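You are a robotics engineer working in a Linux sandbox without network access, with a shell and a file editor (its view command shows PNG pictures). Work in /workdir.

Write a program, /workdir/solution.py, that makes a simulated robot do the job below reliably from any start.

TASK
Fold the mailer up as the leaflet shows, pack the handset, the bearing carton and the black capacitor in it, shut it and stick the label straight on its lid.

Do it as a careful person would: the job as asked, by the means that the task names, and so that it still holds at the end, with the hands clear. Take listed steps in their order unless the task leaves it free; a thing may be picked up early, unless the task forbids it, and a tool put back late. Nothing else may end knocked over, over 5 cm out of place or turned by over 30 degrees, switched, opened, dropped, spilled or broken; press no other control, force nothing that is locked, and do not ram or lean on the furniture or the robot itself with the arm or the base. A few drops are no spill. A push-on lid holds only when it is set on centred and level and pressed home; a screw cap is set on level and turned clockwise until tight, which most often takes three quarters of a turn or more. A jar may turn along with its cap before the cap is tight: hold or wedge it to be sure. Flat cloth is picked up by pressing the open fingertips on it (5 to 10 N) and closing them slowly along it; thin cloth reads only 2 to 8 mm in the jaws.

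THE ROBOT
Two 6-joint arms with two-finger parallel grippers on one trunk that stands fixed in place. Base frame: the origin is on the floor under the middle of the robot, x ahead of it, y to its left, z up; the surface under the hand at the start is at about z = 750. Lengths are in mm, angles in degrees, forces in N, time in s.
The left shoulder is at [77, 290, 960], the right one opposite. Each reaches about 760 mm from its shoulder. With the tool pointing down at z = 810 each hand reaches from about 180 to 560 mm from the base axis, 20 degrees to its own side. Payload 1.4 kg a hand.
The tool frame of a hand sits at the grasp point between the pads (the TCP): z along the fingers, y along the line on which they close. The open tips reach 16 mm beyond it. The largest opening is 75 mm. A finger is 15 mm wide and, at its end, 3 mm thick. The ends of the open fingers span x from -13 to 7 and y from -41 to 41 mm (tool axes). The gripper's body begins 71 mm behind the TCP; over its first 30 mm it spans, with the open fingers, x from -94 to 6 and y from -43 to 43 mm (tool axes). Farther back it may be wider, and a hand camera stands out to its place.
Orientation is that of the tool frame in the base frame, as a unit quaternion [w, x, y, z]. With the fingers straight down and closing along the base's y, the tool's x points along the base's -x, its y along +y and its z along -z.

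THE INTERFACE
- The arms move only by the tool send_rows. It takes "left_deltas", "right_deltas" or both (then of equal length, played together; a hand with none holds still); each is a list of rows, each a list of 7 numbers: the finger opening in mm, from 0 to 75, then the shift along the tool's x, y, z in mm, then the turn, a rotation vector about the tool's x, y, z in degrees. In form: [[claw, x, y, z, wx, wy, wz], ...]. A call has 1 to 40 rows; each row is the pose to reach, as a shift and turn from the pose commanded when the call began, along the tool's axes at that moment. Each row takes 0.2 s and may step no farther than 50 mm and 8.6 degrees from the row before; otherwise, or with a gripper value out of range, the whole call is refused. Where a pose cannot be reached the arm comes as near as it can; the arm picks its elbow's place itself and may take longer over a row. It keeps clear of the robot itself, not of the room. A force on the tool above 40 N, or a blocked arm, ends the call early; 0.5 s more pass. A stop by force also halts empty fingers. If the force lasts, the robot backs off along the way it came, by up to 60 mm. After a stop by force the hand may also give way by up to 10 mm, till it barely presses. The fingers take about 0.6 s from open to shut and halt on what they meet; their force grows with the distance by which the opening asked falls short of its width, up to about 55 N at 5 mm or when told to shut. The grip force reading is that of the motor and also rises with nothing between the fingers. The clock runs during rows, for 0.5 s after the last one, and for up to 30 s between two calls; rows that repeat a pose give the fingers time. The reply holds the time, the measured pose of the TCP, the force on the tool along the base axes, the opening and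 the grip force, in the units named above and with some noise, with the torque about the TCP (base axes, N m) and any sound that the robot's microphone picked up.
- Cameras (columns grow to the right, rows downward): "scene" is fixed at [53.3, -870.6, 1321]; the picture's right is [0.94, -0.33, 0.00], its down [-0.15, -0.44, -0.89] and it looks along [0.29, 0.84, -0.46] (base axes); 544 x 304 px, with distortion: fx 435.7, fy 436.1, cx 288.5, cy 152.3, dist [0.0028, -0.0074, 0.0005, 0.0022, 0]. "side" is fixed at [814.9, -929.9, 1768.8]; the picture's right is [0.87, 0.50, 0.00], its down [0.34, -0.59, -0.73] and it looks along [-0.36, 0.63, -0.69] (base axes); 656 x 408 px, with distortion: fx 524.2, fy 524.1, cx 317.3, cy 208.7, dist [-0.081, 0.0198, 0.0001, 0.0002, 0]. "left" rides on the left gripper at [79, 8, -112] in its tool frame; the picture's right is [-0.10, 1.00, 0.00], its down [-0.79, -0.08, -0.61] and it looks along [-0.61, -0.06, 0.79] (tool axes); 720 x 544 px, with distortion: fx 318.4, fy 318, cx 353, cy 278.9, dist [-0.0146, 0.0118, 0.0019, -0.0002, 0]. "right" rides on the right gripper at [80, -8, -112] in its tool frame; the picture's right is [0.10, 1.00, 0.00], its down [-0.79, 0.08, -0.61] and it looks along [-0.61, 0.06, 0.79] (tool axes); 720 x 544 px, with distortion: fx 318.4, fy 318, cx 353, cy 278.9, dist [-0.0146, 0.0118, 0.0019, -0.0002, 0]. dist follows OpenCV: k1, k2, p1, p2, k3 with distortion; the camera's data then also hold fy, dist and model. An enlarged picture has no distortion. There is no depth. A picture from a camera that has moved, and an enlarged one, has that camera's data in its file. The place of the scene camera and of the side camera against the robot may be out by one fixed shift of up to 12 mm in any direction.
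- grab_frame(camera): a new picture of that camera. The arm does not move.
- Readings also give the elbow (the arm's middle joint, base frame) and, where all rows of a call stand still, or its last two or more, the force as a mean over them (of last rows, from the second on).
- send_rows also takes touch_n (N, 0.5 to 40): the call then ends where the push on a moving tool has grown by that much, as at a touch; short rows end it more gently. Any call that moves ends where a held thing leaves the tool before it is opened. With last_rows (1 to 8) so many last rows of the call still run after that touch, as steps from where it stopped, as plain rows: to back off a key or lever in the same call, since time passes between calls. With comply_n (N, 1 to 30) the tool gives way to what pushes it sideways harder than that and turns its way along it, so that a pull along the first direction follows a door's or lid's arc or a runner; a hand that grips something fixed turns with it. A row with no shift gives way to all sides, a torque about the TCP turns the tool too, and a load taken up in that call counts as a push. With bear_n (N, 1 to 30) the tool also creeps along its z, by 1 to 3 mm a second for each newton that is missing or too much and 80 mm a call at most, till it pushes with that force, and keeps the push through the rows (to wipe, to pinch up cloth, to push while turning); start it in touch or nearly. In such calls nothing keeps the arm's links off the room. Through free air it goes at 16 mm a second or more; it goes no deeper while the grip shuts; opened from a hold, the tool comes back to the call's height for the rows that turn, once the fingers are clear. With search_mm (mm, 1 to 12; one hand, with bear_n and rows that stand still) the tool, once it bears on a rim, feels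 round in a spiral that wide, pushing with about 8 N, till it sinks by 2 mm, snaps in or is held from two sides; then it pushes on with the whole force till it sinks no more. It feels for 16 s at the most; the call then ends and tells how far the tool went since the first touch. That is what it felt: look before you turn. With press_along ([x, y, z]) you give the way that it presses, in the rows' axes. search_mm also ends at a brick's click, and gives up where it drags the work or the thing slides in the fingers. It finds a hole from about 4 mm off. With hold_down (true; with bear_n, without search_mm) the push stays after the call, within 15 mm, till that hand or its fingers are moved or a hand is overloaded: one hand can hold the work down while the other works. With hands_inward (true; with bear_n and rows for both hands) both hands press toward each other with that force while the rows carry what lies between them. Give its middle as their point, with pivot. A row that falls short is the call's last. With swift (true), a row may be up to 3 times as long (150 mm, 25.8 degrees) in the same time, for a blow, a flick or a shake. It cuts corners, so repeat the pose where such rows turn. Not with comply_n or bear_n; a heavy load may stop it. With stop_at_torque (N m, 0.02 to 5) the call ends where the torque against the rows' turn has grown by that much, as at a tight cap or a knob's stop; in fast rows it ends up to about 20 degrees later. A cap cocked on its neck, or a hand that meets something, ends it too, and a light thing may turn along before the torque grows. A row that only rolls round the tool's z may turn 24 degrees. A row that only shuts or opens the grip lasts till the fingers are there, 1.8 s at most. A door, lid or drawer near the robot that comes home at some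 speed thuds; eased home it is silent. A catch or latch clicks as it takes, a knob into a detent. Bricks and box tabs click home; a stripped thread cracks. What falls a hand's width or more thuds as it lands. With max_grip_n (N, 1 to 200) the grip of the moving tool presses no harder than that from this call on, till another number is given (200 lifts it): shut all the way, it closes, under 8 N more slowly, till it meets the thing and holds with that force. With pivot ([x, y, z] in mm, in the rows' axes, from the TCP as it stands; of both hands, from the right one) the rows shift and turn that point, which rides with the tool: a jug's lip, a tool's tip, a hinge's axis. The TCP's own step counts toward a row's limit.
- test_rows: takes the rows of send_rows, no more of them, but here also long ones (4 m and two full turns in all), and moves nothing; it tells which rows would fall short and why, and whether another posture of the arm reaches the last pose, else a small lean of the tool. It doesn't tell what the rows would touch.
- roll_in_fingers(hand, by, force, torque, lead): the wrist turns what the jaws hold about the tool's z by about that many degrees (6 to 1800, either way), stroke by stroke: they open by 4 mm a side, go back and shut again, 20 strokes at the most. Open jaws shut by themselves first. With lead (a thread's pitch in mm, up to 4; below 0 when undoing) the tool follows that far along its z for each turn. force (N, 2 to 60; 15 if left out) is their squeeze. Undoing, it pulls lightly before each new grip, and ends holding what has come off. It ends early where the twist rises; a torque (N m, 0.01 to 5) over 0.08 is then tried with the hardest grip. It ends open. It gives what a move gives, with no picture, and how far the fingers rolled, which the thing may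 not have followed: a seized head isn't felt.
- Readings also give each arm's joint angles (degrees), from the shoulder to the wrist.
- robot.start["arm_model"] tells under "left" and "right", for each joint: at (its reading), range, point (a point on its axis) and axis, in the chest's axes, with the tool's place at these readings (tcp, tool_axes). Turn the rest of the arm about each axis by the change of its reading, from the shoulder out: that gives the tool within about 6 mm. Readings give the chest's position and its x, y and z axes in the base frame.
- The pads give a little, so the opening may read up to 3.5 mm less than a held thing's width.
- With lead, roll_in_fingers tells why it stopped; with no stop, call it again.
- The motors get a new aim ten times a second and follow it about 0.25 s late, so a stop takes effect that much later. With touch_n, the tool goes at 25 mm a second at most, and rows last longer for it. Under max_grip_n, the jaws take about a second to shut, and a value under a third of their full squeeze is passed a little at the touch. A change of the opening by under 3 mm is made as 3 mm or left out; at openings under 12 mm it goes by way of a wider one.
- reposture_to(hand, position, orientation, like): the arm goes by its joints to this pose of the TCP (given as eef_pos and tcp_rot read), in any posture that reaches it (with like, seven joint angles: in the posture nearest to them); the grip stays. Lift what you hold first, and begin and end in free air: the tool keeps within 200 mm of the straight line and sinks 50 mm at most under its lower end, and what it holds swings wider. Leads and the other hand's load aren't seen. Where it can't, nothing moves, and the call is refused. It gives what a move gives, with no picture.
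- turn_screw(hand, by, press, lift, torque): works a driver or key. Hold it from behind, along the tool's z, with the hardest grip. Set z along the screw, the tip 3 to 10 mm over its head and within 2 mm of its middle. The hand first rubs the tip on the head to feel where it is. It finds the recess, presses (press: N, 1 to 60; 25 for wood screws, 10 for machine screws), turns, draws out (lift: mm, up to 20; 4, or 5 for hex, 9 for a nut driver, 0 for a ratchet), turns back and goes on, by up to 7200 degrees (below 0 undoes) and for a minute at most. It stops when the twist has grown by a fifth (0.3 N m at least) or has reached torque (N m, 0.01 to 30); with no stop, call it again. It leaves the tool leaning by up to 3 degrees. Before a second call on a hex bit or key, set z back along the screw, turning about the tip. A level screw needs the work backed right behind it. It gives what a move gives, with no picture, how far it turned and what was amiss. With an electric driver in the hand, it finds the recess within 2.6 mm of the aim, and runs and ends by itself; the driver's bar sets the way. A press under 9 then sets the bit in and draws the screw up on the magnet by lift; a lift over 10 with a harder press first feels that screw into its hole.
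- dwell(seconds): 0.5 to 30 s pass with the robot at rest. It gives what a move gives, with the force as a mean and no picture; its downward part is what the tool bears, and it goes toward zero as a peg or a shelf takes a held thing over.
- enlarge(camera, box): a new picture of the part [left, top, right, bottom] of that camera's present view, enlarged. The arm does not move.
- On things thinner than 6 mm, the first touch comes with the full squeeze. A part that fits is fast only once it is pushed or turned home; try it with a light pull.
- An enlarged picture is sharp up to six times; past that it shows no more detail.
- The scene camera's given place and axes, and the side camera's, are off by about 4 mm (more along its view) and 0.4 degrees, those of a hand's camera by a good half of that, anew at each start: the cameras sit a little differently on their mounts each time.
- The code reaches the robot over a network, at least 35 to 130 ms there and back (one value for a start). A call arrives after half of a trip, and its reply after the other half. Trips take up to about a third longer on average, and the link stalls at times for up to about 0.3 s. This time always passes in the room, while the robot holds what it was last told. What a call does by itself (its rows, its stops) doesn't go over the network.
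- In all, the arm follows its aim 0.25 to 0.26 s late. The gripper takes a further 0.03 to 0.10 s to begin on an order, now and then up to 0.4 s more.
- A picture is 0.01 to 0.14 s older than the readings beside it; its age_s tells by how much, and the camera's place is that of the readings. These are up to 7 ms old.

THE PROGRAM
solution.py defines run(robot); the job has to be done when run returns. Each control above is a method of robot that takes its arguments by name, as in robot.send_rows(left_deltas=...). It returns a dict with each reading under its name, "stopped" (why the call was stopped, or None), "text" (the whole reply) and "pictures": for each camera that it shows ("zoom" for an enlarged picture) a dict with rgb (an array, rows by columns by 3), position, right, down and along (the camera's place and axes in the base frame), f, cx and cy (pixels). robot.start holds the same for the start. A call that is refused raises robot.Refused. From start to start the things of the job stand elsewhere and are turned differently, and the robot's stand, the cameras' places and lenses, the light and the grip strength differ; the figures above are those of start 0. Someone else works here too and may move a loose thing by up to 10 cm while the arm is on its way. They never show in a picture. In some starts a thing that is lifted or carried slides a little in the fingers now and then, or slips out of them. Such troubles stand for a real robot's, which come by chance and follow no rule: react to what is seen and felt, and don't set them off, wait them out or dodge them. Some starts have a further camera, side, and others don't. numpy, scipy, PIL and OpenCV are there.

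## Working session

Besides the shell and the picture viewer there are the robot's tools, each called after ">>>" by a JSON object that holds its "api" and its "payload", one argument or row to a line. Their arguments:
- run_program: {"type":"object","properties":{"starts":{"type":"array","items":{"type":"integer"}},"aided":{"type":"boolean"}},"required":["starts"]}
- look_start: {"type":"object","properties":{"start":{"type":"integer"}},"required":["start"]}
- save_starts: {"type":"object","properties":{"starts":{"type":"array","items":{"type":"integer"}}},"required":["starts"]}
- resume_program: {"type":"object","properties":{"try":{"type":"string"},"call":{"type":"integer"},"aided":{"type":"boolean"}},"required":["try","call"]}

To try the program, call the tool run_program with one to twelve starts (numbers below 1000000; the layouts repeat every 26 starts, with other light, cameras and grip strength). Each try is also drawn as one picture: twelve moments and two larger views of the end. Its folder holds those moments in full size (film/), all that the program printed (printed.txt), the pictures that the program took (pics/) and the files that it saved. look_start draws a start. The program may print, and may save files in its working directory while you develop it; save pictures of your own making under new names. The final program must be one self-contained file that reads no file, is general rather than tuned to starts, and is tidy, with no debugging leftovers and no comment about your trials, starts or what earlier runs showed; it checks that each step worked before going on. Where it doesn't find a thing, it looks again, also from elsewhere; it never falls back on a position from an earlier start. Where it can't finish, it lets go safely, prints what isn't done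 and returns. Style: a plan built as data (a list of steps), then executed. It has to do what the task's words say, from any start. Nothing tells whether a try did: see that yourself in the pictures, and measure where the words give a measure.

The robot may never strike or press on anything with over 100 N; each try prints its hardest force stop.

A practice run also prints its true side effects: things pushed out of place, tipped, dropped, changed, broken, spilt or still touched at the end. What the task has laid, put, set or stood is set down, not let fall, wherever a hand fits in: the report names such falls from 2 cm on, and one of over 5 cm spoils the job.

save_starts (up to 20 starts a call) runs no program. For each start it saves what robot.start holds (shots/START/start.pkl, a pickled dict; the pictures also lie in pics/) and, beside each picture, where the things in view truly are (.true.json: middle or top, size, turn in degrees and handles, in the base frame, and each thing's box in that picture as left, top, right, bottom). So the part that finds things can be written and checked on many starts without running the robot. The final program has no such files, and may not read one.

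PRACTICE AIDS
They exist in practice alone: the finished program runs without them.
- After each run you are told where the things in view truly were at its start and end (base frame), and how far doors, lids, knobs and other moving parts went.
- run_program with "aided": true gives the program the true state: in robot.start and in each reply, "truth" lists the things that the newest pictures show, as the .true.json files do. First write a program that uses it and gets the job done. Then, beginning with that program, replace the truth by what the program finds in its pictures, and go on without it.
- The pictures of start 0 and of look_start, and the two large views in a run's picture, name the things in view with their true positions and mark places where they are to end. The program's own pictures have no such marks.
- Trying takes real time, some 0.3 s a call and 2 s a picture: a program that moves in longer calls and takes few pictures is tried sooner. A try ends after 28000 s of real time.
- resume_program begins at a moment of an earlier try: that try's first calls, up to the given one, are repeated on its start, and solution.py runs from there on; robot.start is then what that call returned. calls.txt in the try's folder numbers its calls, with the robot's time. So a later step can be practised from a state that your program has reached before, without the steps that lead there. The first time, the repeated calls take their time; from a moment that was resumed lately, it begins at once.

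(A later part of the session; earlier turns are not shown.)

```bash
cd /workdir; cp solution.py dev/solution_dev_093.txt; cat mk.py; echo ------; cat dev/harness.py; echo ------; ls dev | tail -n +101; ls -la sol sol_bak_082 sol_bak_083; for d in runs/086_start104 runs/087_start300 runs/089_start300 runs/093_start300; do echo $d; ls $d | head; done
```

```text
"""mk.py [final] [stop=K] [from=RUNDIR:K] [extra.py ...] -> solution.py"""
import sys,glob,pickle,re
a=sys.argv[1:]; out='\n\n'.join(open(f).read() for f in sorted(glob.glob('/workdir/sol/*.py')))
if 'final' in a:
    out=''.join(l for l in out.splitlines(True) if not re.match(r"\s+(snap\(|tipinfo\(|report\(|print\('   )",l))
else:
    o=dict(x.split('=') for x in a if '=' in x); R=None
    if 'from' in o:
        r,k=o['from'].split(':'); R=(r,int(k)); f='/workdir/runs/%s/ck%02d.pkl'%R
        print('resume try',r,'call',pickle.load(open(f,'rb'))['n'])
    out+=open('/workdir/dev/harness.py').read()+'\nRESUME=%r\nSTOP=%s\nTRIES=%s\n'%(R,o.get('stop'),o.get('tries',2))
    for x in a:
        if x.endswith('.py'): out+=open(x).read()
compile(out,'s','exec'); open('/workdir/solution.py','w').write(out)
------


# ======== dev harness
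final_run=run
import pickle, time, traceback, glob, os
np.set_printoptions(precision=1, suppress=True, linewidth=220)
import builtins
def print(*a,**k):
    t=' '.join(map(str,a))
    if LOGGING: open('detail.txt','a').write(t+'\n')
    if not LOGGING or t.startswith(('Trying','Not done','The mailer','   label-lid')): builtins.print(t[:150] if LOGGING else t,**k)
LOGGING=False
class Spy:
    def __init__(s, robot, n=0):
        s._r=robot; s.start=robot.start; s.Refused=robot.Refused; s.n=n; s.truth=robot.start.get('truth'); s.clock=0; s.pic=None; s.log=[]
    def __getattr__(s, name):
        f=getattr(s._r,name)
        def call(**k):
            r=f(**k); s.n+=1
            if r.get('truth') is not None: s.truth=r['truth']
            s.clock=r.get('clock',s.clock)
            for t in r.get('truth') or []:
                if t['name'] in ('mailer','label',*ITEMS):
                    p=np.array(t['centre']); o=s.__dict__.setdefault('last',{}).get(t['name'],p); s.last[t['name']]=p
                    if np.linalg.norm(p-o)>12: print('   MOVED',s.n,t['name'],o,'->',p,'yaw',t['yaw'],'tilt',t['tilt'])
            if r.get('pictures'): s.pic=list(r['pictures'].values())[0]
            for key in r:
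                if 'sound' in key or 'heard' in key: print('   SOUND',s.n,key,r[key])
            if name=='test_rows' and 'every row' not in r['text']: print('   VERDICT',s.n,r['text'][:200].replace('\n',' '))
            if name=='send_rows':
                t=r['text'].split('clock')[0].strip()
                if t or r['stopped']: print('   TEXT',s.n,r['stopped'],t[:400])
                for l in r['text'].split('\n'):
                    if 'out of reach' in l or 'leant' in l: print('   REACH',s.n,l[:220])
                s.log.append((s.n,{a:b for a,b in r.items() if a not in('pictures',)}))
            return r
        return call
def state_of(cell):
    d=dict(cell.__dict__); d.pop('robot'); d['arms']={h:dict(a.__dict__) for h,a in cell.arms.items()}
    d['mailer']=None if cell.mailer is None else (cell.mailer.floor,cell.mailer.angles); return d
def restore(cell,d):
    d=dict(d); arms={}; d.setdefault('clicks',0); d.setdefault('working','left'); d.setdefault('end',400. if d['label'] is None else d['label'][1,3]+760); d.setdefault('labelled',False); d.setdefault('label_grip',None)
    for h,a in d['arms'].items(): arms[h]=Arm(h); arms[h].__dict__.update(a)
    d['arms']=arms; d['mailer']=d['mailer'] and Mailer(*d['mailer']); cell.__dict__.update(d)
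TNAME={'front wall':'front','back wall':'back','lid':'lid','tuck flap':'tuck'}
def true_state(cell):
    fl=None; ang={}
    for t in cell.robot.truth or []:
        n=t['name']
        if n=='mailer': fl=(np.array(t['centre']),t['yaw']+90,t['tilt'])
        elif n.startswith('mailer ') and 'now' in t:
            k=n[7:]; k=TNAME.get(k,k).replace(' outer wall',' outer').replace(' inner wall',' inner').replace(' wall top',' top').replace(' lid wing',' wing'); ang[k]=t['now']
    return fl,ang
def short(n): return ''.join(w[0] for w in n.split()).upper() if ' ' in n else n
def report(cell,tag=''):
    m=cell.mailer; fl,ang=true_state(cell); s='   [%d t%.0f %s]'%(cell.robot.n,cell.robot.clock,tag)
    if m is not None:
        s+=' M %s yaw %.1f'%(m.floor[:3,3],m.yaw())
        if fl is not None:
            W=getattr(cell,'to_world',np.eye(4)); s+=' (true %s %.0f tilt %s)'%(apply(W,fl[0]),wrap(fl[1]+yaw_of(W)),fl[2])
        s+=' '+' '.join('%s %.0f/%s'%(short(n),m.angles.get(n,-999),'%.0f'%ang[n] if n in ang else '?') for n in list(CREASES)+[k for k in ang if k not in CREASES] if (abs(m.angles.get(n,9))>2.5 or abs(ang.get(n,0))>2.5) and not (m.angles['left inner']>45 and m.angles['right inner']>45 and not cell.items.get('handset',np.eye(4))[2,3]<762.5 and n.split()[-1] in ('ear','outer','top','inner')))
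    print(s)
def tipinfo(cell,h,tag=''):
    a=cell.arms[h]; print('   [%d %s] %s tip(m) %s miss %s F %s w %.1f'%(cell.robot.n,tag,h[0],apply(inv(cell.mailer.floor),a.tip()),cell.miss(h),a.force,a.width))
_view=Cell.view
def spy_view(cell,camera,*a):
    v=_view(cell,camera,*a)
    if isinstance(cell.robot,Spy):
        st=state_of(cell); st.pop('fixed')
        pickle.dump(dict(pic=cell.robot.pic,camera=v.camera,clear=np.packbits(v.clear),name=camera,state=st,truth=cell.robot.truth),open('v%04d.pkl'%cell.robot.n,'wb'))
    return v
Cell.view=spy_view
def snap(cell,tag='',cams=('scene','side')):
    if not cams: cell.robot.grab_frame(camera='scene')
    for c in cams:
        if c in HANDS or c in cell.fixed: cell.view(c)
    report(cell,tag)
def run(robot):
    global PLAN, recover, ATTEMPTS, LOGGING
    LOGGING=True
    k0=0; flat=[(i,st) for i,S in enumerate(PLAN) for st in S.steps]; ATTEMPTS=TRIES
    if RESUME:
        run_,k0=RESUME; ck=pickle.load(open(glob.glob('/workdir/runs/%s/ck%02d.pkl'%(run_,k0))[0],'rb'))
        cell=Cell.__new__(Cell); restore(cell,ck['state']); cell.robot=Spy(robot,ck['n'])
    else: cell=Cell(Spy(robot))
    class Stop(BaseException): pass
    skip=[k0]
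    def wrapped(k,action):
        def go(cell,*args):
            if k<skip[0]: return
            skip[0]=0
            if not os.path.exists('ck%02d.pkl'%k): pickle.dump(dict(state=state_of(cell),n=cell.robot.n),open('ck%02d.pkl'%k,'wb'))
            if k==STOP: raise Stop
            t=time.time(); c=time.process_time(); n=cell.robot.n; print('== %d %s %s (call %d)'%(k,action.__name__,' '.join(getattr(a,'__name__',a) for a in args),cell.robot.n))
            try: action(cell,*args)
            except Exception as e:
                print('FAILED',repr(e),[f.name+':'+str(f.lineno) for f in traceback.extract_tb(e.__traceback__)][1:])
                for h in HANDS: cell.mailer and tipinfo(cell,h)
                try: snap(cell,'fail',('scene','side','left','right'))
                except Exception as e2: print(repr(e2))
                raise
            finally: pickle.dump(cell.robot.log,open('log.pkl','wb'))
            if action is calibrate_arms:
                fl,_=true_state(cell)
                if fl is not None: cell.to_world=cell.mailer.floor@inv(lying(fl[0][0],fl[0][1],fl[1]))
            if cell.robot.n>n and action is not park: report(cell,'real %.0f cpu %.0f'%(time.time()-t,time.process_time()-c))
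        return go
    PLAN=[S._replace(steps=[(wrapped(k,st[0]),*st[1:]) for k,(j,st) in enumerate(flat) if j==i]) for i,S in enumerate(PLAN) if i>=flat[k0][0]]
    _recover=recover
    def recover(cell,creases):
        try: _recover(cell,creases)
        except Exception as e:
            print('RECOVERY FAILED',repr(e),[f.name+':'+str(f.lineno) for f in traceback.extract_tb(e.__traceback__)][1:]); raise
        finally: report(cell,'recovered')
    globals()['Cell']=lambda r:cell
    try: final_run(cell.robot)
    except Stop: pass
    snap(cell,'end',('side',))
    T={t['name']:t for t in cell.robot.truth or []}
    if 'label' in T and 'mailer lid' in T and hasattr(cell,'to_world'):
        t=T['label']; y=T['mailer']['yaw']+90 if 'mailer' in T else cell.mailer.yaw()-yaw_of(cell.to_world)
        print('   label-lid',rz(-y)@(np.subtract(t['centre'],T['mailer lid']['centre'])),'yaw %.0f'%wrap(t['yaw']+90-y,90),'tilt',t['tilt'])
------
sph0.pkl
sph1.pkl
sph9.pkl
st
stiff.py
summ.py
t1.py
t2.py
t3.py
t4.py
t5.py
t6.py
t7.py
t8.py
tips.py
tr.py
tt.py
v.py
va1.py
va2.py
vb1.py
vb2.py
z.py
zz.py
sol:
total 168
drwxr-xr-x  2 agent agent  4096 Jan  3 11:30 .
drwxr-xr-x 21 agent agent  4096 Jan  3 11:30 ..
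-rw-r--r--  1 agent agent  4454 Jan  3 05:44 10_geometry.py
-rw-r--r--  1 agent agent  9379 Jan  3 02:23 20_arm.py
-rw-r--r--  1 agent agent  5373 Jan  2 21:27 30_mailer.py
-rw-r--r--  1 agent agent 19169 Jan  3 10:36 40_vision.py
-rw-r--r--  1 agent agent 21528 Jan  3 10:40 50_cell.py
-rw-r--r--  1 agent agent  6846 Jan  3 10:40 60_survey.py
-rw-r--r--  1 agent agent 12467 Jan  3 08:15 70_skills.py
-rw-r--r--  1 agent agent 28113 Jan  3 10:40 80_fold.py
-rw-r--r--  1 agent agent  8826 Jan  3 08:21 82_pack.py
-rw-r--r--  1 agent agent  6849 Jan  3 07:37 84_shut.py
-rw-r--r--  1 agent agent  6494 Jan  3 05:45 86_label.py
-rw-r--r--  1 agent agent  5748 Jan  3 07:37 90_plan.py

sol_bak_082:
total 8
drwxr-xr-x  2 agent agent 4096 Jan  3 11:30 .
drwxr-xr-x 21 agent agent 4096 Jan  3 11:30 ..

sol_bak_083:
total 8
drwxr-xr-x  2 agent agent 4096 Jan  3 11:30 .
drwxr-xr-x 21 agent agent 4096 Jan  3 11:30 ..
runs/086_start104
runs/087_start300
runs/089_start300
runs/093_start300
calls.txt
film
film.png
printed.txt
solution.py
```

```bash
cd /workdir; cat sol/80_fold.py
```

```text
# ---------------------------------------------------------------------------- lifting the blank off the board

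OVERHANG = 35
SEESAW_TILT = 17
FRONT_BENDS = (70, 64, 58, 52)
FIRST_BEND = 64
BACK_BENDS = (160, 156, 152)
UPRIGHT = 74        # from this angle on, the side walls will draw a wall or an ear upright
PIN_LEAVES = 125
WING_SPOT = (186, 120)


def overhang(cell, floor):
    """How far the front wall's right corner stands out over the board's edge."""
    return cell.edge - apply(floor, (-118, -83, 0))[0]


def tipping_yaws(cell):
    """Between these yaws the left hand reaches the wing and the right one keeps clear of the robot's stand."""
    return np.interp(cell.edge, (250, 350), (-19.5, -16)), np.interp(cell.edge, (200, 250), (-7.5, -3))


def ready_to_tip(cell, floor):
    least, most = tipping_yaws(cell)
    return abs(overhang(cell, floor) - OVERHANG) < 8 and least < yaw_of(floor) < most


@lru_cache(maxsize=None)
def blank_rim():
    """Points on the flat blank's outline that a fingertip can stand beside, and the outward directions."""
    points, outward = (np.vstack(part) for part in zip(*map(panel_edges, PANELS)))
    covered = lambda spots: np.any([inside(panel[3], spots) for panel in PANELS.values()], axis=0)
    along = np.cross(UP, outward)
    rim = ~covered(points + 4 * outward)
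    free = rim.copy()
    for sideways in (-14, 0, 14):
        free &= covered(points - 3 * outward + sideways * along)
        for out in (5, 18, 30):
            free &= ~covered(points + out * outward + sideways * along)
    return points[rim], points[free], outward[free]


def slide_room(cell, floor, pivot, angle):
    """How near the blank comes to anything else while it turns about a pivot."""
    things = [apply(T, block_cloud((-l / 2, l / 2), (-w / 2, w / 2), (0, 0), 15))
              for name, T in cell.items.items() for l, w, _ in [ITEMS[name][0]]]
    things = np.vstack(things + [apply(cell.label, block_cloud(*FEEDER[:2], (0, 0), 15))])[:, :2]
    rooms = []
    for part in np.linspace(0, angle, int(abs(angle) / 6) + 2)[1:]:
        moved = about(pivot, rz(part)) @ floor
        rim = apply(moved, blank_rim()[0][::2])[:, :2]
        rooms += [np.linalg.norm(rim[:, None] - things, axis=2).min(), cell.edge + BOARD_DEPTH + 25 - rim[:, 0].max(),
                  rim[:, 0].min() - cell.edge + 90]
    return min(rooms)


def turns_that_ready(cell, floor):
    """Turns about a point of the blank that leave it ready to be tipped: (cost, pivot, angle)."""
    spots = [(0, 198), (0, 160), (0, 110), (0, 50), (0, -50), (0, -110), (0, -160), (0, -198), (-90, 105), (-90, 0),
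             (87, 105), (87, 0), (87, -105), (185, 105), (185, 0), (185, -105)]
    turns = []
    for pivot in apply(floor, np.c_[spots, np.full(len(spots), CARD / 2)]):
        angles = np.arange(*np.add(tipping_yaws(cell), (2, -2)), 0.25) - yaw_of(floor)
        misses = np.array([abs(overhang(cell, about(pivot, rz(a)) @ floor) - OVERHANG) for a in angles])
        if misses.min() < 2 and pivot[0] > cell.edge + 25:
            angle = angles[misses.argmin()]
            room = slide_room(cell, floor, pivot, angle)
            end = about(pivot, rz(angle)) @ floor
            cost = max(0, 25 - room) ** 2 / 10 + 0.5 * abs(yaw_of(end) + 11) + 0.05 * abs(end[1, 3]) + 0.1 * abs(angle)
            turns.append((cost, pivot, angle))
    return sorted(turns, key=lambda turn_: turn_[0])


def turns_toward_ready(cell):
    """The turns to try next, best first; where one will not do, the first of two."""
    floor = cell.mailer.floor
    turns = turns_that_ready(cell, floor)
    if turns and turns[0][0] < 25:
        return turns
    for spot, yaw in product(product((-30, 30, 87, 150), (-60, 0, 60)), (-35, -20, 0, 12)):
        pivot, angle = apply(floor, (*spot, CARD / 2)), yaw - yaw_of(floor)
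        second = turns_that_ready(cell, about(pivot, rz(angle)) @ floor) if abs(angle) > 4 else []
        if second:
            cost = max(0, 25 - slide_room(cell, floor, pivot, angle)) ** 2 / 10 + 0.1 * abs(angle)
            turns.append((8 + cost + second[0][0], pivot, angle))
    return sorted(turns, key=lambda turn_: turn_[0])


def plan_turn(cell, pivot, angle):
    """Which hand pushes the blank's edge to turn it, its poses, and the ways that it pushes."""
    _, points, outward = blank_rim()
    points, outward = apply(cell.mailer.floor, points), outward @ cell.mailer.floor[:3, :3].T
    ways = np.sign(angle) * np.cross(UP, points - pivot)
    levers = np.linalg.norm(ways, axis=1)
    square = -(ways * outward).sum(1) / levers
    motions = [about(pivot, rz(a)) for a in np.linspace(0, angle, int(abs(angle) / 12) + 2)]
    for i in np.argsort(-square ** 4 * np.minimum(levers, 300))[:40:3]:
        spots = [apply(motion, (*points[i, :2], BOARD_Z)) for motion in motions]
        pushes = [-motion[:3, :3] @ outward[i] for motion in motions]
        if square[i] < 0.8 or min(spot[0] for spot in spots) < cell.edge + 20:
            continue
        hand = 'left' if np.mean(spots, axis=0)[1] > pivot[1] else 'right'

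        def place(rotation, k):
            j = max(0, k - 2)
            T = standing(spots[j], rotation)
            T = pose(-pushes[j] * (((apply(T, FINGER_ENDS) - spots[j]) @ pushes[j]).max() + 9 * (k < 2))) @ T
            return raised(T, 25 * (k == 0)) if abs(rotation[:, 2] @ pushes[j]) < 0.4 else None

        rotations = leaning(cell, (0, 15, 30))
        scenes = [cell.obstacles(hand, without=('other hand',))] * (len(spots) + 2)
        try:
            poses = cell.choose(hand, rotations, place, scenes, change=swivel_costs(rotations),
                                penalties=np.array([10 * (1 + R[2, 2]) for R in rotations]))
        except Trouble:
            continue
        pin = pin_pose(cell, OTHER[hand], [pivot], toward=(0, -SIGN[hand], 3), without=('other hand',), beside=swept_by(cell, hand, poses))
        return hand, poses[1:], pushes, pin
    raise Trouble('no edge of the blank can be pushed')


def look_at_flat_blank(cell, hand, doubt=(15, 15, 0.3, 0.2, 0.2, 5)):
    cell.travel(hand, cell.vantage(hand, cell.mailer.point('floor', 0, 40 * SIGN[hand]), 300))
    cell.look([hand], floor_doubt=doubt)


def slide_to_edge(cell):
    """Turn the blank about a fingertip until its right front corner stands out over the board's edge."""
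    for _ in range(6):
        if ready_to_tip(cell, cell.mailer.floor):
            return
        for _, pivot, angle in turns_toward_ready(cell)[:12]:
            try:
                hand, poses, pushes, pin = plan_turn(cell, pivot, angle)
                break
            except Trouble:
                continue
        else:
            break
        park(cell, hand)
        come_down(cell, OTHER[hand], pin, 7)
        come_down(cell, hand, poses[0], 4)
        force = 3.0
        cell.glide(hand, poses[1:], force * np.array(pushes) - 4 * UP, 50)
        for _ in range(2):
            force = float(np.clip(force + 0.8 * cell.push_force(hand, pushes[-1]), 1, 10))
            cell.glide(hand, poses[-1:], force * pushes[-1] - 4 * UP, 50)
        lift_off(cell, hand)
        lift_off(cell, OTHER[hand])
        cell.mailer = cell.mailer.moved(about(pivot, rz(angle)))
        park(cell, OTHER[hand])
        look_at_flat_blank(cell, hand)
    raise Trouble('the blank cannot be slid to the edge of the board')


def tipped(cell, tilt):
    return cell.mailer.moved(about((cell.edge, 0, BOARD_Z), ry(-tilt)))


def tip_blank(cell):
    """Press the overhanging corner down, so that the lid rises off the board."""
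    spot = (-108, -72, CARD / 2)
    flat, high = cell.mailer, tipped(cell, SEESAW_TILT)
    T = pin_pose(cell, 'right', [flat.point('front', *spot)], [high], leans=(0, 12, 24, 34), without=('other hand',))
    park(cell, 'right')
    cell.travel('left', cell.vantage('left', high.point('lid', 130, 60), 280, heading=-70, lean=40, mailer=tipped(cell, 30),
                                     beside=swept_by(cell, 'right', [T, raised(T, 25)])))
    come_down(cell, 'right', T, 1, 15)
    lowered = pose(high.point('front', *spot) - flat.point('front', *spot)) @ T
    push_through(cell, 'right', [lowered], [-4 * UP], speed=20)
    cell.mailer = high
    cell.look(['left'], floor_doubt=(8, 8, 10, 2, 7, 3))


def drawn_in(cell):
    return pose((max(0, 250 - cell.edge), 0, 0))


def laid_flat(cell):
    """The tipped blank with its floor back on the board, clear of the robot's stand."""
    normal = cell.mailer.floor[:3, 2]
    back = about((cell.edge, cell.mailer.floor[1, 3], BOARD_Z), turn(np.degrees(np.cross(normal, UP))))
    return cell.mailer.moved(drawn_in(cell) @ back).level()


def hinged(flat, angle):
    """The blank swung up about its front crease."""
    return Mailer(flat.floor @ about(PANELS['front'][1], ry(-angle)), flat.angles | {'front': angle})


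def take_wing(cell):
    """Take the raised blank by its left wing, with a grip that can swing it far up."""
    flat = laid_flat(cell)
    plan = lambda bend: pinch_poses(cell, 'left', 'left wing', WING_SPOT, [cell.mailer, hinged(flat, 28), hinged(flat, bend)],
                                    range(-100, -39, 3), [27], [-1], 75, ('other hand',))
    pinch(cell, 'left', first_way(plan, FRONT_BENDS)[1], 75)
    cell.mailer = cell.mailer.folded({'left wing': 27})
    lift_off(cell, 'right')


def bend_front_wall(cell):
    """Hold the front wall down and swing the rest up, so that the wall will stand off the board."""
    flat, follow = laid_flat(cell), holding(cell, 'left', 'left wing')
    cell.mailer = hinged(flat, 16)
    cell.glide('left', [follow(cell.mailer)])

    def plan(bend):
        states = [hinged(flat, angle) for angle in np.linspace(16, bend, 5)]
        poses = [follow(state) for state in states]
        if joint_margin(cell.arms['left'].readings_for(poses[-1])) < 2:
            raise Trouble('the left hand cannot swing the blank up')
        spots = [flat.point('front', -70, y, CARD / 2) for y in (45, 25)]
        return states, poses, pin_pose(cell, 'right', spots, states, beside=swept_by(cell, 'left', poses))

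    states, poses, pin = first_way(plan, FRONT_BENDS)
    come_down(cell, 'right', pin, PIN_FORCE + 2)
    cell.glide('left', poses[1:], [2.7 * state.floor[:3, 2] for state in states[1:]], wait=3)
    cell.glide('left', poses[:1:-1], ZERO, 90)
    lift_off(cell, 'right')
    cell.glide('left', poses[1:2])
    cell.mailer = states[1].folded({'front': sprung_back(states[-1].angles['front']) - 2})


def carry(cell, hand, panel, wish, suits, lift=35):
    """Carry the mailer by a held panel to the free place that is nearest to a wish (x, y, yaw) and suits."""
    arm, start, follow = cell.arms[hand], cell.mailer, holding(cell, hand, panel)
    here = place_of(start)
    moved = lambda place: start.moved(lying(*place) @ inv(lying(*here)))
    things = cKDTree(cell.obstacles(hand, without=('other hand', *PANELS)))
    cloud = apply(inv(lying(*here)), thinned(np.vstack([start.cloud(), Mailer(lying(*here), start.angles).cloud()]), 10))
    room = lambda floor: things.query(apply(floor, cloud), distance_upper_bound=30)[0].min()
    least = min(12, room(lying(*here)) - 2)
    places = [here] + [place for place in product(wish[0] + np.arange(-45, 46, 15), wish[1] + np.arange(-120, 121, 15),
                                                  wish[2] + np.arange(-12, 13, 6)) if place[0] > cell.edge + 75]
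    costs = [off_place(place, wish) + 3 * max(0, 30 - room(lying(*place))) + 15 * (place != here) for place in places]
    for _, place in sorted(zip(costs, places))[:60]:
        floors = [raised(blend(lying(*here), lying(*place), t), lift) for t in np.linspace(0, 1, 6)] + [lying(*place)]
        poses = [follow(start.moved(floor @ inv(lying(*here)))) for floor in floors] if place != here else []
        if all(joint_margin(arm.readings_for(T)) > 4 and room(floor) > least for T, floor in zip(poses, floors)) and suits(place):
            if poses:
                cell.glide(hand, poses, ZERO, 80)
            cell.mailer = moved(place)
            return
    raise Trouble('there is no good place for the mailer')


def back_swing(cell, mailer, start, end, opening=0):
    """The states in which the back wall is folded over, and the poses of the hand that holds the wing."""
    states = stages(mailer.folded({'back': start}), 'back', PIN_LEAVES, 16)
    states += stages(states[-1], 'back', end, 10)[1:]
    return states, pinch_poses(cell, 'left', 'left wing', WING_SPOT, states, range(-135, -94, 5), range(-30, 41, 5),
                               [-1], opening, ('other hand',))


def work_place(cell):
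    """Where both hands have room to work on the blank: x, y and yaw."""
    return 425, max(np.clip(cell.end - 380, -50, 0), cell.label[1, 3] + 310), 0


def place_off_feeder(cell):
    """Far enough from the label's feeder for the right hand to get under the right flap."""
    return 425, max(work_place(cell)[1], cell.label[1, 3] + 390), 0


def packing_place(cell):
    return 425, min(work_place(cell)[1], 0), 0


def off_place(place, wish):
    return abs(np.subtract(place, wish)) @ (1, 0.5, 2)


def place_of(mailer):
    return *mailer.floor[:2, 3], mailer.yaw()


def carry_blank(cell):
    suits = lambda place: possible(back_swing, cell, Mailer(lying(*place), cell.mailer.angles), FIRST_BEND, BACK_BENDS[1])
    watch(cell, 'right')
    carry(cell, 'left', 'left wing', work_place(cell), suits)
    watch(cell, 'right')
    cell.look(['right'], {'front': 5, 'back': 3, 'lid': 3}, (8, 8, 8, 3, 3, 3))


def floor_points(cell, *spots):
    return [cell.mailer.point('floor', x, y, CARD / 2) for x, y in spots]


def pin_under_lid(cell):
    states = stages(cell.mailer.folded({'back': 70}), 'back', PIN_LEAVES, 10)
    points = floor_points(cell, (5, -50), (0, -68), (-10, -60), (-20, -60))
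    return pin_pose(cell, 'right', points, states, (35, 43, 51), (-0.5, -1, 1))


def swing_wing(cell):
    follow, states = holding(cell, 'left', 'left wing'), stages(cell.mailer, 'back', FIRST_BEND, 12)[1:]
    cell.glide('left', [follow(state) for state in states], [3.4 * state.poses['lid'][:3, 2] for state in states])
    cell.mailer = states[-1]


def bend_back_wall(cell):
    """Press the floor down and swing the wing up as far as this grip allows."""
    high, follow = cell.mailer, holding(cell, 'left', 'left wing')
    front = high.point('floor', -56, 0)
    flat = Mailer(lying(*front[:2], high.yaw()) @ pose((56, 0, 0)), high.angles)
    lowering = [Mailer(blend(high.floor, flat.floor, t), flat.angles | {'back': 32 * t}) for t in (0.33, 0.67, 1)]
    cell.mailer = lowering[-1]
    T = pin_under_lid(cell)
    cell.mailer = high
    presses = [pose(apply(state.floor @ inv(flat.floor), apply(T, TIP)) - apply(T, TIP)) @ T for state in (high, *lowering)]
    cell.travel('right', raised(presses[0], 25), 0)
    cell.glide('right', presses[:1])
    cell.drive({'right': cell.path_through('right', presses[1:], -8 * UP),
                'left': cell.path_through('left', [follow(state) for state in lowering])}, 40)
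    cell.glide('right', [T], -PIN_FORCE * UP)
    cell.mailer = lowering[-1]
    swing_wing(cell)
    snap(cell, 'swung', ('side',)); tipinfo(cell, 'left'); tipinfo(cell, 'right')


def retake_wing(cell):
    """Take the wing again if it was lost while the lid was still low."""
    if not cell.pinches('left') and cell.mailer.angles['back'] < 50:
        states = stages(cell.mailer, 'back', FIRST_BEND, 22)
        bend = cell.mailer.angles['left wing'] + 12
        grip = pinch_poses(cell, 'left', 'left wing', WING_SPOT, states, range(-120, -39, 4), [bend], [-1], 50, ('other hand',))[1]
        come_down(cell, 'right', pin_under_lid(cell), PIN_FORCE)
        pinch(cell, 'left', grip, 50)
        cell.mailer = cell.mailer.folded({'left wing': bend})
        swing_wing(cell)


def raise_back_wall(cell):
    """Shift the grip and fold the lid far over the floor; the finger that holds the floor leaves on the way."""
    if cell.pinches('left'):
        states, poses = first_way(lambda end: back_swing(cell, cell.mailer, FIRST_BEND, end), BACK_BENDS)
        cell.grip('left', 14)
        cell.glide('left', poses[:1], 3 * states[0].poses['lid'][:3, 2])
    else:
        states, (_, _, *poses) = first_way(lambda end: back_swing(cell, cell.mailer, cell.mailer.angles['back'], end, 50), BACK_BENDS)
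        come_down(cell, 'right', pin_under_lid(cell), PIN_FORCE)
        pinch(cell, 'left', poses[0], 50)
    squeeze(cell, 'left', PINCH_FORCE + 10)
    snap(cell, 'regrasped', ('side',)); tipinfo(cell, 'left'); tipinfo(cell, 'right')
    pinned = sum(state.angles['back'] <= PIN_LEAVES for state in states)
    forces = [3.8 * state.poses['lid'][:3, 2] - 2 * UP for state in states]
    cell.glide('left', poses[1:pinned], forces[1:pinned])
    cell.mailer = states[pinned - 1]
    snap(cell, 'pin leaves', ('side',)); tipinfo(cell, 'left'); tipinfo(cell, 'right')
    T = cell.arms['right'].target()
    cell.glide('right', [T, backed(raised(T, 8), 110)], ZERO, 90)
    cell.mailer = states[-1]
    watch(cell, 'right')
    snap(cell, 'unpinned')
    cell.glide('left', poses[pinned:], -5 * UP, wait=1)
    snap(cell, 'over', ('scene', 'side', 'right')); tipinfo(cell, 'left')
    cell.wait(4)
    rest = sum(state.angles['back'] < 86 for state in states)
    cell.glide('left', poses[rest:][::-1], ZERO)
    cell.mailer = states[rest].folded({'left wing': 0})
    let_go(cell, 'left')
    cell.mailer = cell.mailer.folded({'back': 88})
    watch(cell, 'left')
    cell.look(HANDS, {'back': 10, 'lid': 6, 'left wing': 12})


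def raise_front_wall(cell):
    """Hold the blank down and push the wall over in line with that finger, so that the blank does not turn."""
    states = stages(cell.mailer, 'front', overfold(87))
    T = pin_pose(cell, 'left', floor_points(cell, (26, 93), (22, 93)), states, (34, 42, 51), (0.2, 1, 0))
    come_down(cell, 'left', T, PIN_FORCE + 2)
    fold_over(cell, 'right', 'front', [(-107, 62), (-98, 62)], 87, UPRIGHT, {'back': 3, 'left front ear': 10, 'right front ear': 10})
    lift_off(cell, 'left')
    watch(cell, 'left')
    cell.look(HANDS, {'front': 3, 'back': 3, 'left front ear': 5, 'right front ear': 5})


def hold_box(cell, hand):
    """Pinch the front wall on the hand's own side and press the box onto the board."""
    if cell.pinches(hand):
        return
    s = SIGN[hand]
    states = [cell.mailer, tilted(cell.mailer, OTHER[hand], CURL[0][0])]
    plan = lambda lean: pinch_poses(cell, hand, 'front', (-102, 41 * s), states, [-s * lean], [89], opening=30)
    grip = first_way(plan, (45, 38, 30))[1]
    pinch(cell, hand, grip)
    cell.glide(hand, [grip], -PIN_FORCE * UP)
    cell.mailer = cell.mailer.folded({'front': 89})
    cell.look(HANDS, {'front': 3}, HELD_DOWN)


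def release_box(cell, hand):
    if cell.pinches(hand):
        cell.glide(hand, [cell.arms[hand].target()], ZERO)
        let_go(cell, hand)
    watch(cell, hand)
    cell.look(HANDS, {'front': 3, 'back': 3, 'lid': 3})


def shift_box(cell, hand, place):
    """Draw the held box to a place, unless it is about there."""
    wish = place(cell)
    if off_place(place_of(cell.mailer), wish) > 20 or place_of(cell.mailer)[1] < wish[1] - 12:
        park(cell, OTHER[hand])
        cell.glide(hand, [cell.arms[hand].target()], ZERO)
        carry(cell, hand, 'front', wish, lambda found: found[1] > wish[1] - 12, 4)
        cell.glide(hand, [cell.arms[hand].target()], -PIN_FORCE * UP)
        watch(cell, OTHER[hand])
        cell.look(HANDS, {'front': 3, 'back': 3, 'lid': 3})


def fold_back_ear(cell, side):
    """Push low, lest the wall tips the ear into the flap, and rub downward at the end, lest the wall falls back."""
    s, box = SIDES[side], cell.mailer
    rotations = [aim(box.yaw() - s * heading, lean, s * spin)
                 for heading, lean, spin in product(range(0, 106, 15), (25, 35, 45, 55, 62), range(45, 136, 15))]
    lid = box.folded({'back': box.angles['back'] + 4}).cloud(set(PANELS) - {'lid', 'tuck', f'{side} wing'})
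    fold_over(cell, side, f'{side} back ear', [(x, 116 * s) for x in (77, 77, 68)], 92, UPRIGHT, {'back': 10, 'front': 2},
              rotations=rotations, beside=lid)


def fold_front_ear(cell, side):
    fold_over(cell, side, f'{side} front ear', [(-73, 120 * SIDES[side])], 88, UPRIGHT, {'back': 3, 'front': 2})


def square_back_wall(cell, side):
    """A folded wall gives easily backward; push it upright again by the lid's wing."""
    if cell.mailer.angles['back'] > 84:
        return
    wing = f'{side} wing'
    states = stages(cell.mailer, 'back', 95, 10)
    forces = [1.2 * state.poses[wing][:3, 2] for state in states]
    poses = sweep_poses(cell, side, wing, (180, 100 * SIDES[side]), states, forces, leaning(cell, (45, 57, 70)))
    cell.travel(side, poses[0], 0)
    cell.glide(side, poses[1:3])
    cell.glide(side, poses[3:], forces[1:], 40, wait=0.6)
    cell.mailer = states[-1]
    snap(cell, 'squared'); tipinfo(cell, side)
    cell.glide(side, poses[-2::-1], ZERO)
    cell.mailer = cell.mailer.folded({'back': 88})
    watch(cell, side)
    cell.look(HANDS, {'back': 10, 'lid': 5, wing: 14}, HELD_DOWN)


# How high the holder lifts a side flap's end, and the angles of its outer and inner wall.
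CURL = ((57, 0, 0), (36, 9, 7), (16, 18, 13), (0, 28, 20), (0, 45, 28), (0, 62, 34), (0, 78, 38), (0, 90, 42))
# The inner wall's angle, the opening of the jaws and how far they lean in over the box.
ROLL = ((42, 52, 14), (70, 54, 14), (92, 54, 14), (112, 48, 12), (135, 38, 7), (157, 22, 0))
ROLL_AGAIN = ((100, 54, -4), (118, 46, 0), *ROLL[-2:])
FLAP_END = 212


def tilted(mailer, side, lift):
    """The box with the end of one side flap lifted; it rests on the other side's wall, or on its flap's end."""
    s, rest = SIDES[side], 87 if mailer.angles[f'{OTHER[side]} outer'] > 45 else FLAP_END
    return Mailer(mailer.floor @ about((0, -rest * s, 0), rx(s * np.degrees(lift / (rest + FLAP_END)))), mailer.angles)


def curled(mailer, side, outer, inner):
    return mailer.folded({f'{side} outer': outer, f'{side} top': inner / 2, f'{side} inner': inner / 2})


def curl_of(mailer, side):
    return mailer.angles[f'{side} outer'], mailer.angles[f'{side} top'] + mailer.angles[f'{side} inner']


def rolled_in(cell, side):
    return np.greater(curl_of(cell.mailer, side), (83, 164)).all()


def curl_forces(states, side):
    return np.array([state.poses[f'{side} inner'][:3, 2] * (1 + state.angles[f'{side} inner'] / 14) for state in states])


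def roll_poses(cell, side, steps):
    """How the jaws straddle a raised wall while one finger rolls its inner wall over; the last pose squeezes it."""
    s, box = SIDES[side], cell.mailer
    states = [curled(box, side, 90, inner) for inner, _, _ in steps] + [curled(box, side, 90, 180)]
    handled = tuple(f'{side} {part}' for part in ('outer', 'top', 'inner', 'front ear', 'back ear'))

    def place(lean, k):
        R = box.floor[:3, :3] @ rx(-s * steps[k][2] if k < len(steps) else 0) @ aim(0, lean, 0)
        if k == len(steps):
            return standing(box.point('floor', 0, 83.5 * s, 22), R)
        touch = standing(states[k].point(f'{side} inner', 0, 191 * s, -CARD / 2), R, -states[k].poses[f'{side} inner'][:3, 2])
        return touch @ pose((0, s * steps[k][1] / 2, 0))

    return states, cell.choose(side, range(8, 37, 4), place, [cell.obstacles(side, state, handled) for state in states],
                               [opening for _, opening, _ in steps] + [10], forces=[ZERO] * len(steps) + [-20 * UP])


def seat_tabs(cell, hand, T):
    """Squeeze the rolled wall shut and slide the fingers down it till both tabs click into the floor."""
    wanted = cell.clicks + 2
    for force in (7, 10, 7, 12):
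        cell.arms[hand].opening = 0
        insist(cell, hand, T, ZERO, 20, wait=1.2, max_grip_n=15)
        T = T @ pose((0, -cell.miss(hand) @ T[:3, 1], 0))
        snap(cell, 'squeezed', (OTHER[hand],)); tipinfo(cell, hand)
        insist(cell, hand, raised(T, -14), -1.8 * force * UP, 15, wait=0.6, max_grip_n=force)
        snap(cell, 'slid', (OTHER[hand],)); tipinfo(cell, hand)
        cell.glide(hand, [cell.arms[hand].tool()], ZERO)
        if cell.clicks >= wanted:
            return
        cell.grip(hand, 16)
        cell.glide(hand, [raised(T, 4)])
    raise Trouble('the tabs do not click into the floor')


def lift_flap(cell, side, follow):
    """Tilt the held box till its flap is seen high enough for a fingertip to get under it; gives the lift that took."""
    holder, box, lift = OTHER[side], cell.mailer, CURL[0][0]
    cell.mailer = tilted(box, side, lift)
    cell.glide(holder, [follow(box)], ZERO)
    for _ in range(4):
        cell.glide(holder, [follow(tilted(box, side, lift))], ZERO)
        cell.settle(holder)
        cell.look(HANDS, {'front': 3, f'{side} outer': 2, f'{holder} outer': 2}, (3, 3, 4, 4, 4, 2))
        lack = BOARD_Z + CURL[0][0] - cell.mailer.point(f'{side} inner', 0, FLAP_END * SIDES[side])[2]
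        report(cell, 'tilt %.1f lack %.1f' % (lift, lack))
        if lack < 6:
            return lift
        lift += min(25, lack)
    raise Trouble(f'the {side} flap does not come off the board')


def curl_flap(cell, side, follow, ending):
    """Get a fingertip under a side flap, tilting the box while the flap lies low, and push the flap upright."""
    holder, box, (outer, inner) = OTHER[side], cell.mailer, curl_of(cell.mailer, side)
    steps = CURL if outer < 18 else [(0, min(outer, 70), inner)] + [step for step in CURL if step[1] > min(outer, 70) + 6]
    states = [tilted(curled(box, side, *angles), side, lift) for lift, *angles in steps]
    lowered, forces = sum(lift > 0 for lift, _, _ in steps), curl_forces(states, side)
    scale = lift_flap(cell, side, follow) / CURL[0][0] if lowered else 0
    poses = sweep_poses(cell, side, f'{side} inner', (0, 191 * SIDES[side]), states, forces, ending=ending[:3, :3])
    cell.travel(side, poses[0], 0)
    cell.glide(side, poses[1:3])
    if lowered:
        lowering = [follow(tilted(box, side, scale * lift)) for lift, _, _ in CURL[1:lowered + 1]]
        cell.drive({side: cell.path_through(side, poses[3:lowered + 3], forces[1:lowered + 1]),
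                    holder: cell.path_through(holder, lowering)}, 40)
        cell.glide(holder, [follow(box)], -PIN_FORCE * UP)
    cell.glide(side, poses[lowered + 3:], forces[lowered + 1:])
    cell.arms[side].opening = 13


def raise_sprung_wall(cell, side, straddle):
    """Straddle a rolled wall that has sprung open, as it lies, and swing it upright."""
    point, axis = cell.mailer.hinge(f'{side} outer')
    poses = [about(point, turn(axis * (angle - 90))) @ straddle for angle in spaced(curl_of(cell.mailer, side)[0] - 6, 90, 12)]
    cell.travel(side, backed(poses[0], 50), ROLL_AGAIN[0][1])
    cell.glide(side, poses[:1])
    cell.glide(side, poses[1:], -2 * SIDES[side] * cell.mailer.floor[:3, 1], 40)


def roll_side(cell, side):
    """Raise the side wall, roll its inner wall in over the ears and squeeze it home."""
    holder, box = OTHER[side], cell.mailer
    follow, steps = holding(cell, holder, 'front', True), ROLL if curl_of(box, side)[1] < 60 else ROLL_AGAIN
    rolled, rolls = roll_poses(cell, side, steps)
    if steps is ROLL:
        curl_flap(cell, side, follow, rolls[0])
    else:
        raise_sprung_wall(cell, side, rolls[0])
    drift = pose((cell.arms[holder].tip() - apply(follow(box), TIP)) * (1, 1, 0))
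    forces = curl_forces(rolled, side) - 2.5 * SIDES[side] * box.floor[:3, 1]
    for k, (inner, opening, _) in enumerate(steps):
        cell.mailer = rolled[k].moved(drift)
        snap(cell, 'rolling', ()) if k == 0 else 0; tipinfo(cell, side)
        insist(cell, side, drift @ rolls[k], forces[k] if inner < 120 else -3 * UP, 40, opening=opening)
    cell.glide(holder, [cell.arms[holder].tool()], -2 * UP)
    cell.mailer = rolled[-1].moved(drift)
    seat_tabs(cell, side, drift @ rolls[-1])
    let_go(cell, side, 30, 75)
    watch(cell, side)
    cell.look(HANDS, {f'{side} outer': 3, f'{side} inner': 8, 'back': 2, 'lid': 3}, HELD_DOWN)
```

```bash
cd /workdir; sed -n '/^RESUME=/,$p' dev/solution_dev_093.txt; echo ----- s4; cat dev/s4.py; python3 mk.py final; wc solution.py; mkdir -p sol_bak_094; cp sol/*.py sol_bak_094/; cp solution.py sol_bak_094/solution.final; sync
```

```text
RESUME=None
STOP=None
TRIES=1


def tw(cell,hand,tag):
    cell.robot.grab_frame(camera=OTHER[hand]); T={t['name']:t for t in cell.robot.truth}
    g=lambda n:T.get('mailer %s %s'%(hand,n),{}).get('now'); a=cell.arms[hand]
    builtins.print(tag,g('outer wall'),g('wall top'),g('inner wall'),'clk',cell.clicks,'Fz %.0f w %.1f'%(a.force[2],a.width),apply(inv(cell.mailer.floor),a.tip()))
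def seat_tabs(cell, hand, T):
    pickle.dump(dict(state=state_of(cell),n=cell.robot.n,hand=hand,T=T),open('seat.pkl','wb')); builtins.print('seat at',cell.robot.n)
    trial(cell,hand,T)
    raise Stop_
def leant(cell,hand,T,lean):
    return about(apply(T,TIP),turn(cell.mailer.floor[:3,0]*SIDES[hand]*lean))@T
def trial(cell,hand,T):
    pass
class Stop_(BaseException): pass
SEAT=None
_run=run
def run(robot):
    try:
        if SEAT:
            ck=pickle.load(open('/workdir/runs/%s/seat.pkl'%SEAT,'rb'))
            cell=Cell.__new__(Cell); restore(cell,ck['state']); cell.robot=Spy(robot,ck['n']); trial(cell,ck['hand'],ck['T'])
        else: _run(robot)
    except Stop_: pass
SEAT='089_start300'
def trial(cell,hand,T):
    tw(cell,hand,'before')
    cell.arms[hand].opening=0
    U=raised(T,14)
    insist(cell,hand,U,ZERO,20,wait=0.8,max_grip_n=16); tw(cell,hand,'shut')
    U=U@pose((0,-cell.miss(hand)@U[:3,1],0))
    for dz,f in ((0,14),(0,22),(-6,26),(-12,26),(-18,26),(-24,26),(-28,26)):
        insist(cell,hand,raised(U,dz),-f*UP,15,wait=.2,max_grip_n=16); tw(cell,hand,'dz%d f%d'%(dz,f))
        if cell.clicks>=2: break
    cell.glide(hand,[cell.arms[hand].tool()],ZERO); tw(cell,hand,' eased')
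    cell.grip(hand,18); tw(cell,hand,' open')
----- s4
SEAT='089_start300'
def trial(cell,hand,T):
    s=SIDES[hand]; out=s*cell.mailer.floor[:3,1]
    P=lambda z,w: pose(-out*(w-7)/2)@raised(T,z-22)
    tw(cell,hand,'before')
    insist(cell,hand,P(47,22),ZERO,30,wait=.4); tw(cell,hand,'up')
    for z in (42,34,27,20,14):
        insist(cell,hand,P(z,22),-4*UP,12,wait=.2); tw(cell,hand,'z%d'%z)
    cell.wait(3); tw(cell,hand,'held')
    cell.arms[hand].opening=0
    insist(cell,hand,P(20,7),ZERO,20,wait=1.0,max_grip_n=10); tw(cell,hand,'shut')
    insist(cell,hand,P(6,7),-18*UP,10,wait=.6,max_grip_n=10); tw(cell,hand,'slid')
    cell.glide(hand,[cell.arms[hand].tool()],ZERO)
    cell.grip(hand,18); tw(cell,hand,' open')
  2837  16665 134156 solution.py
```

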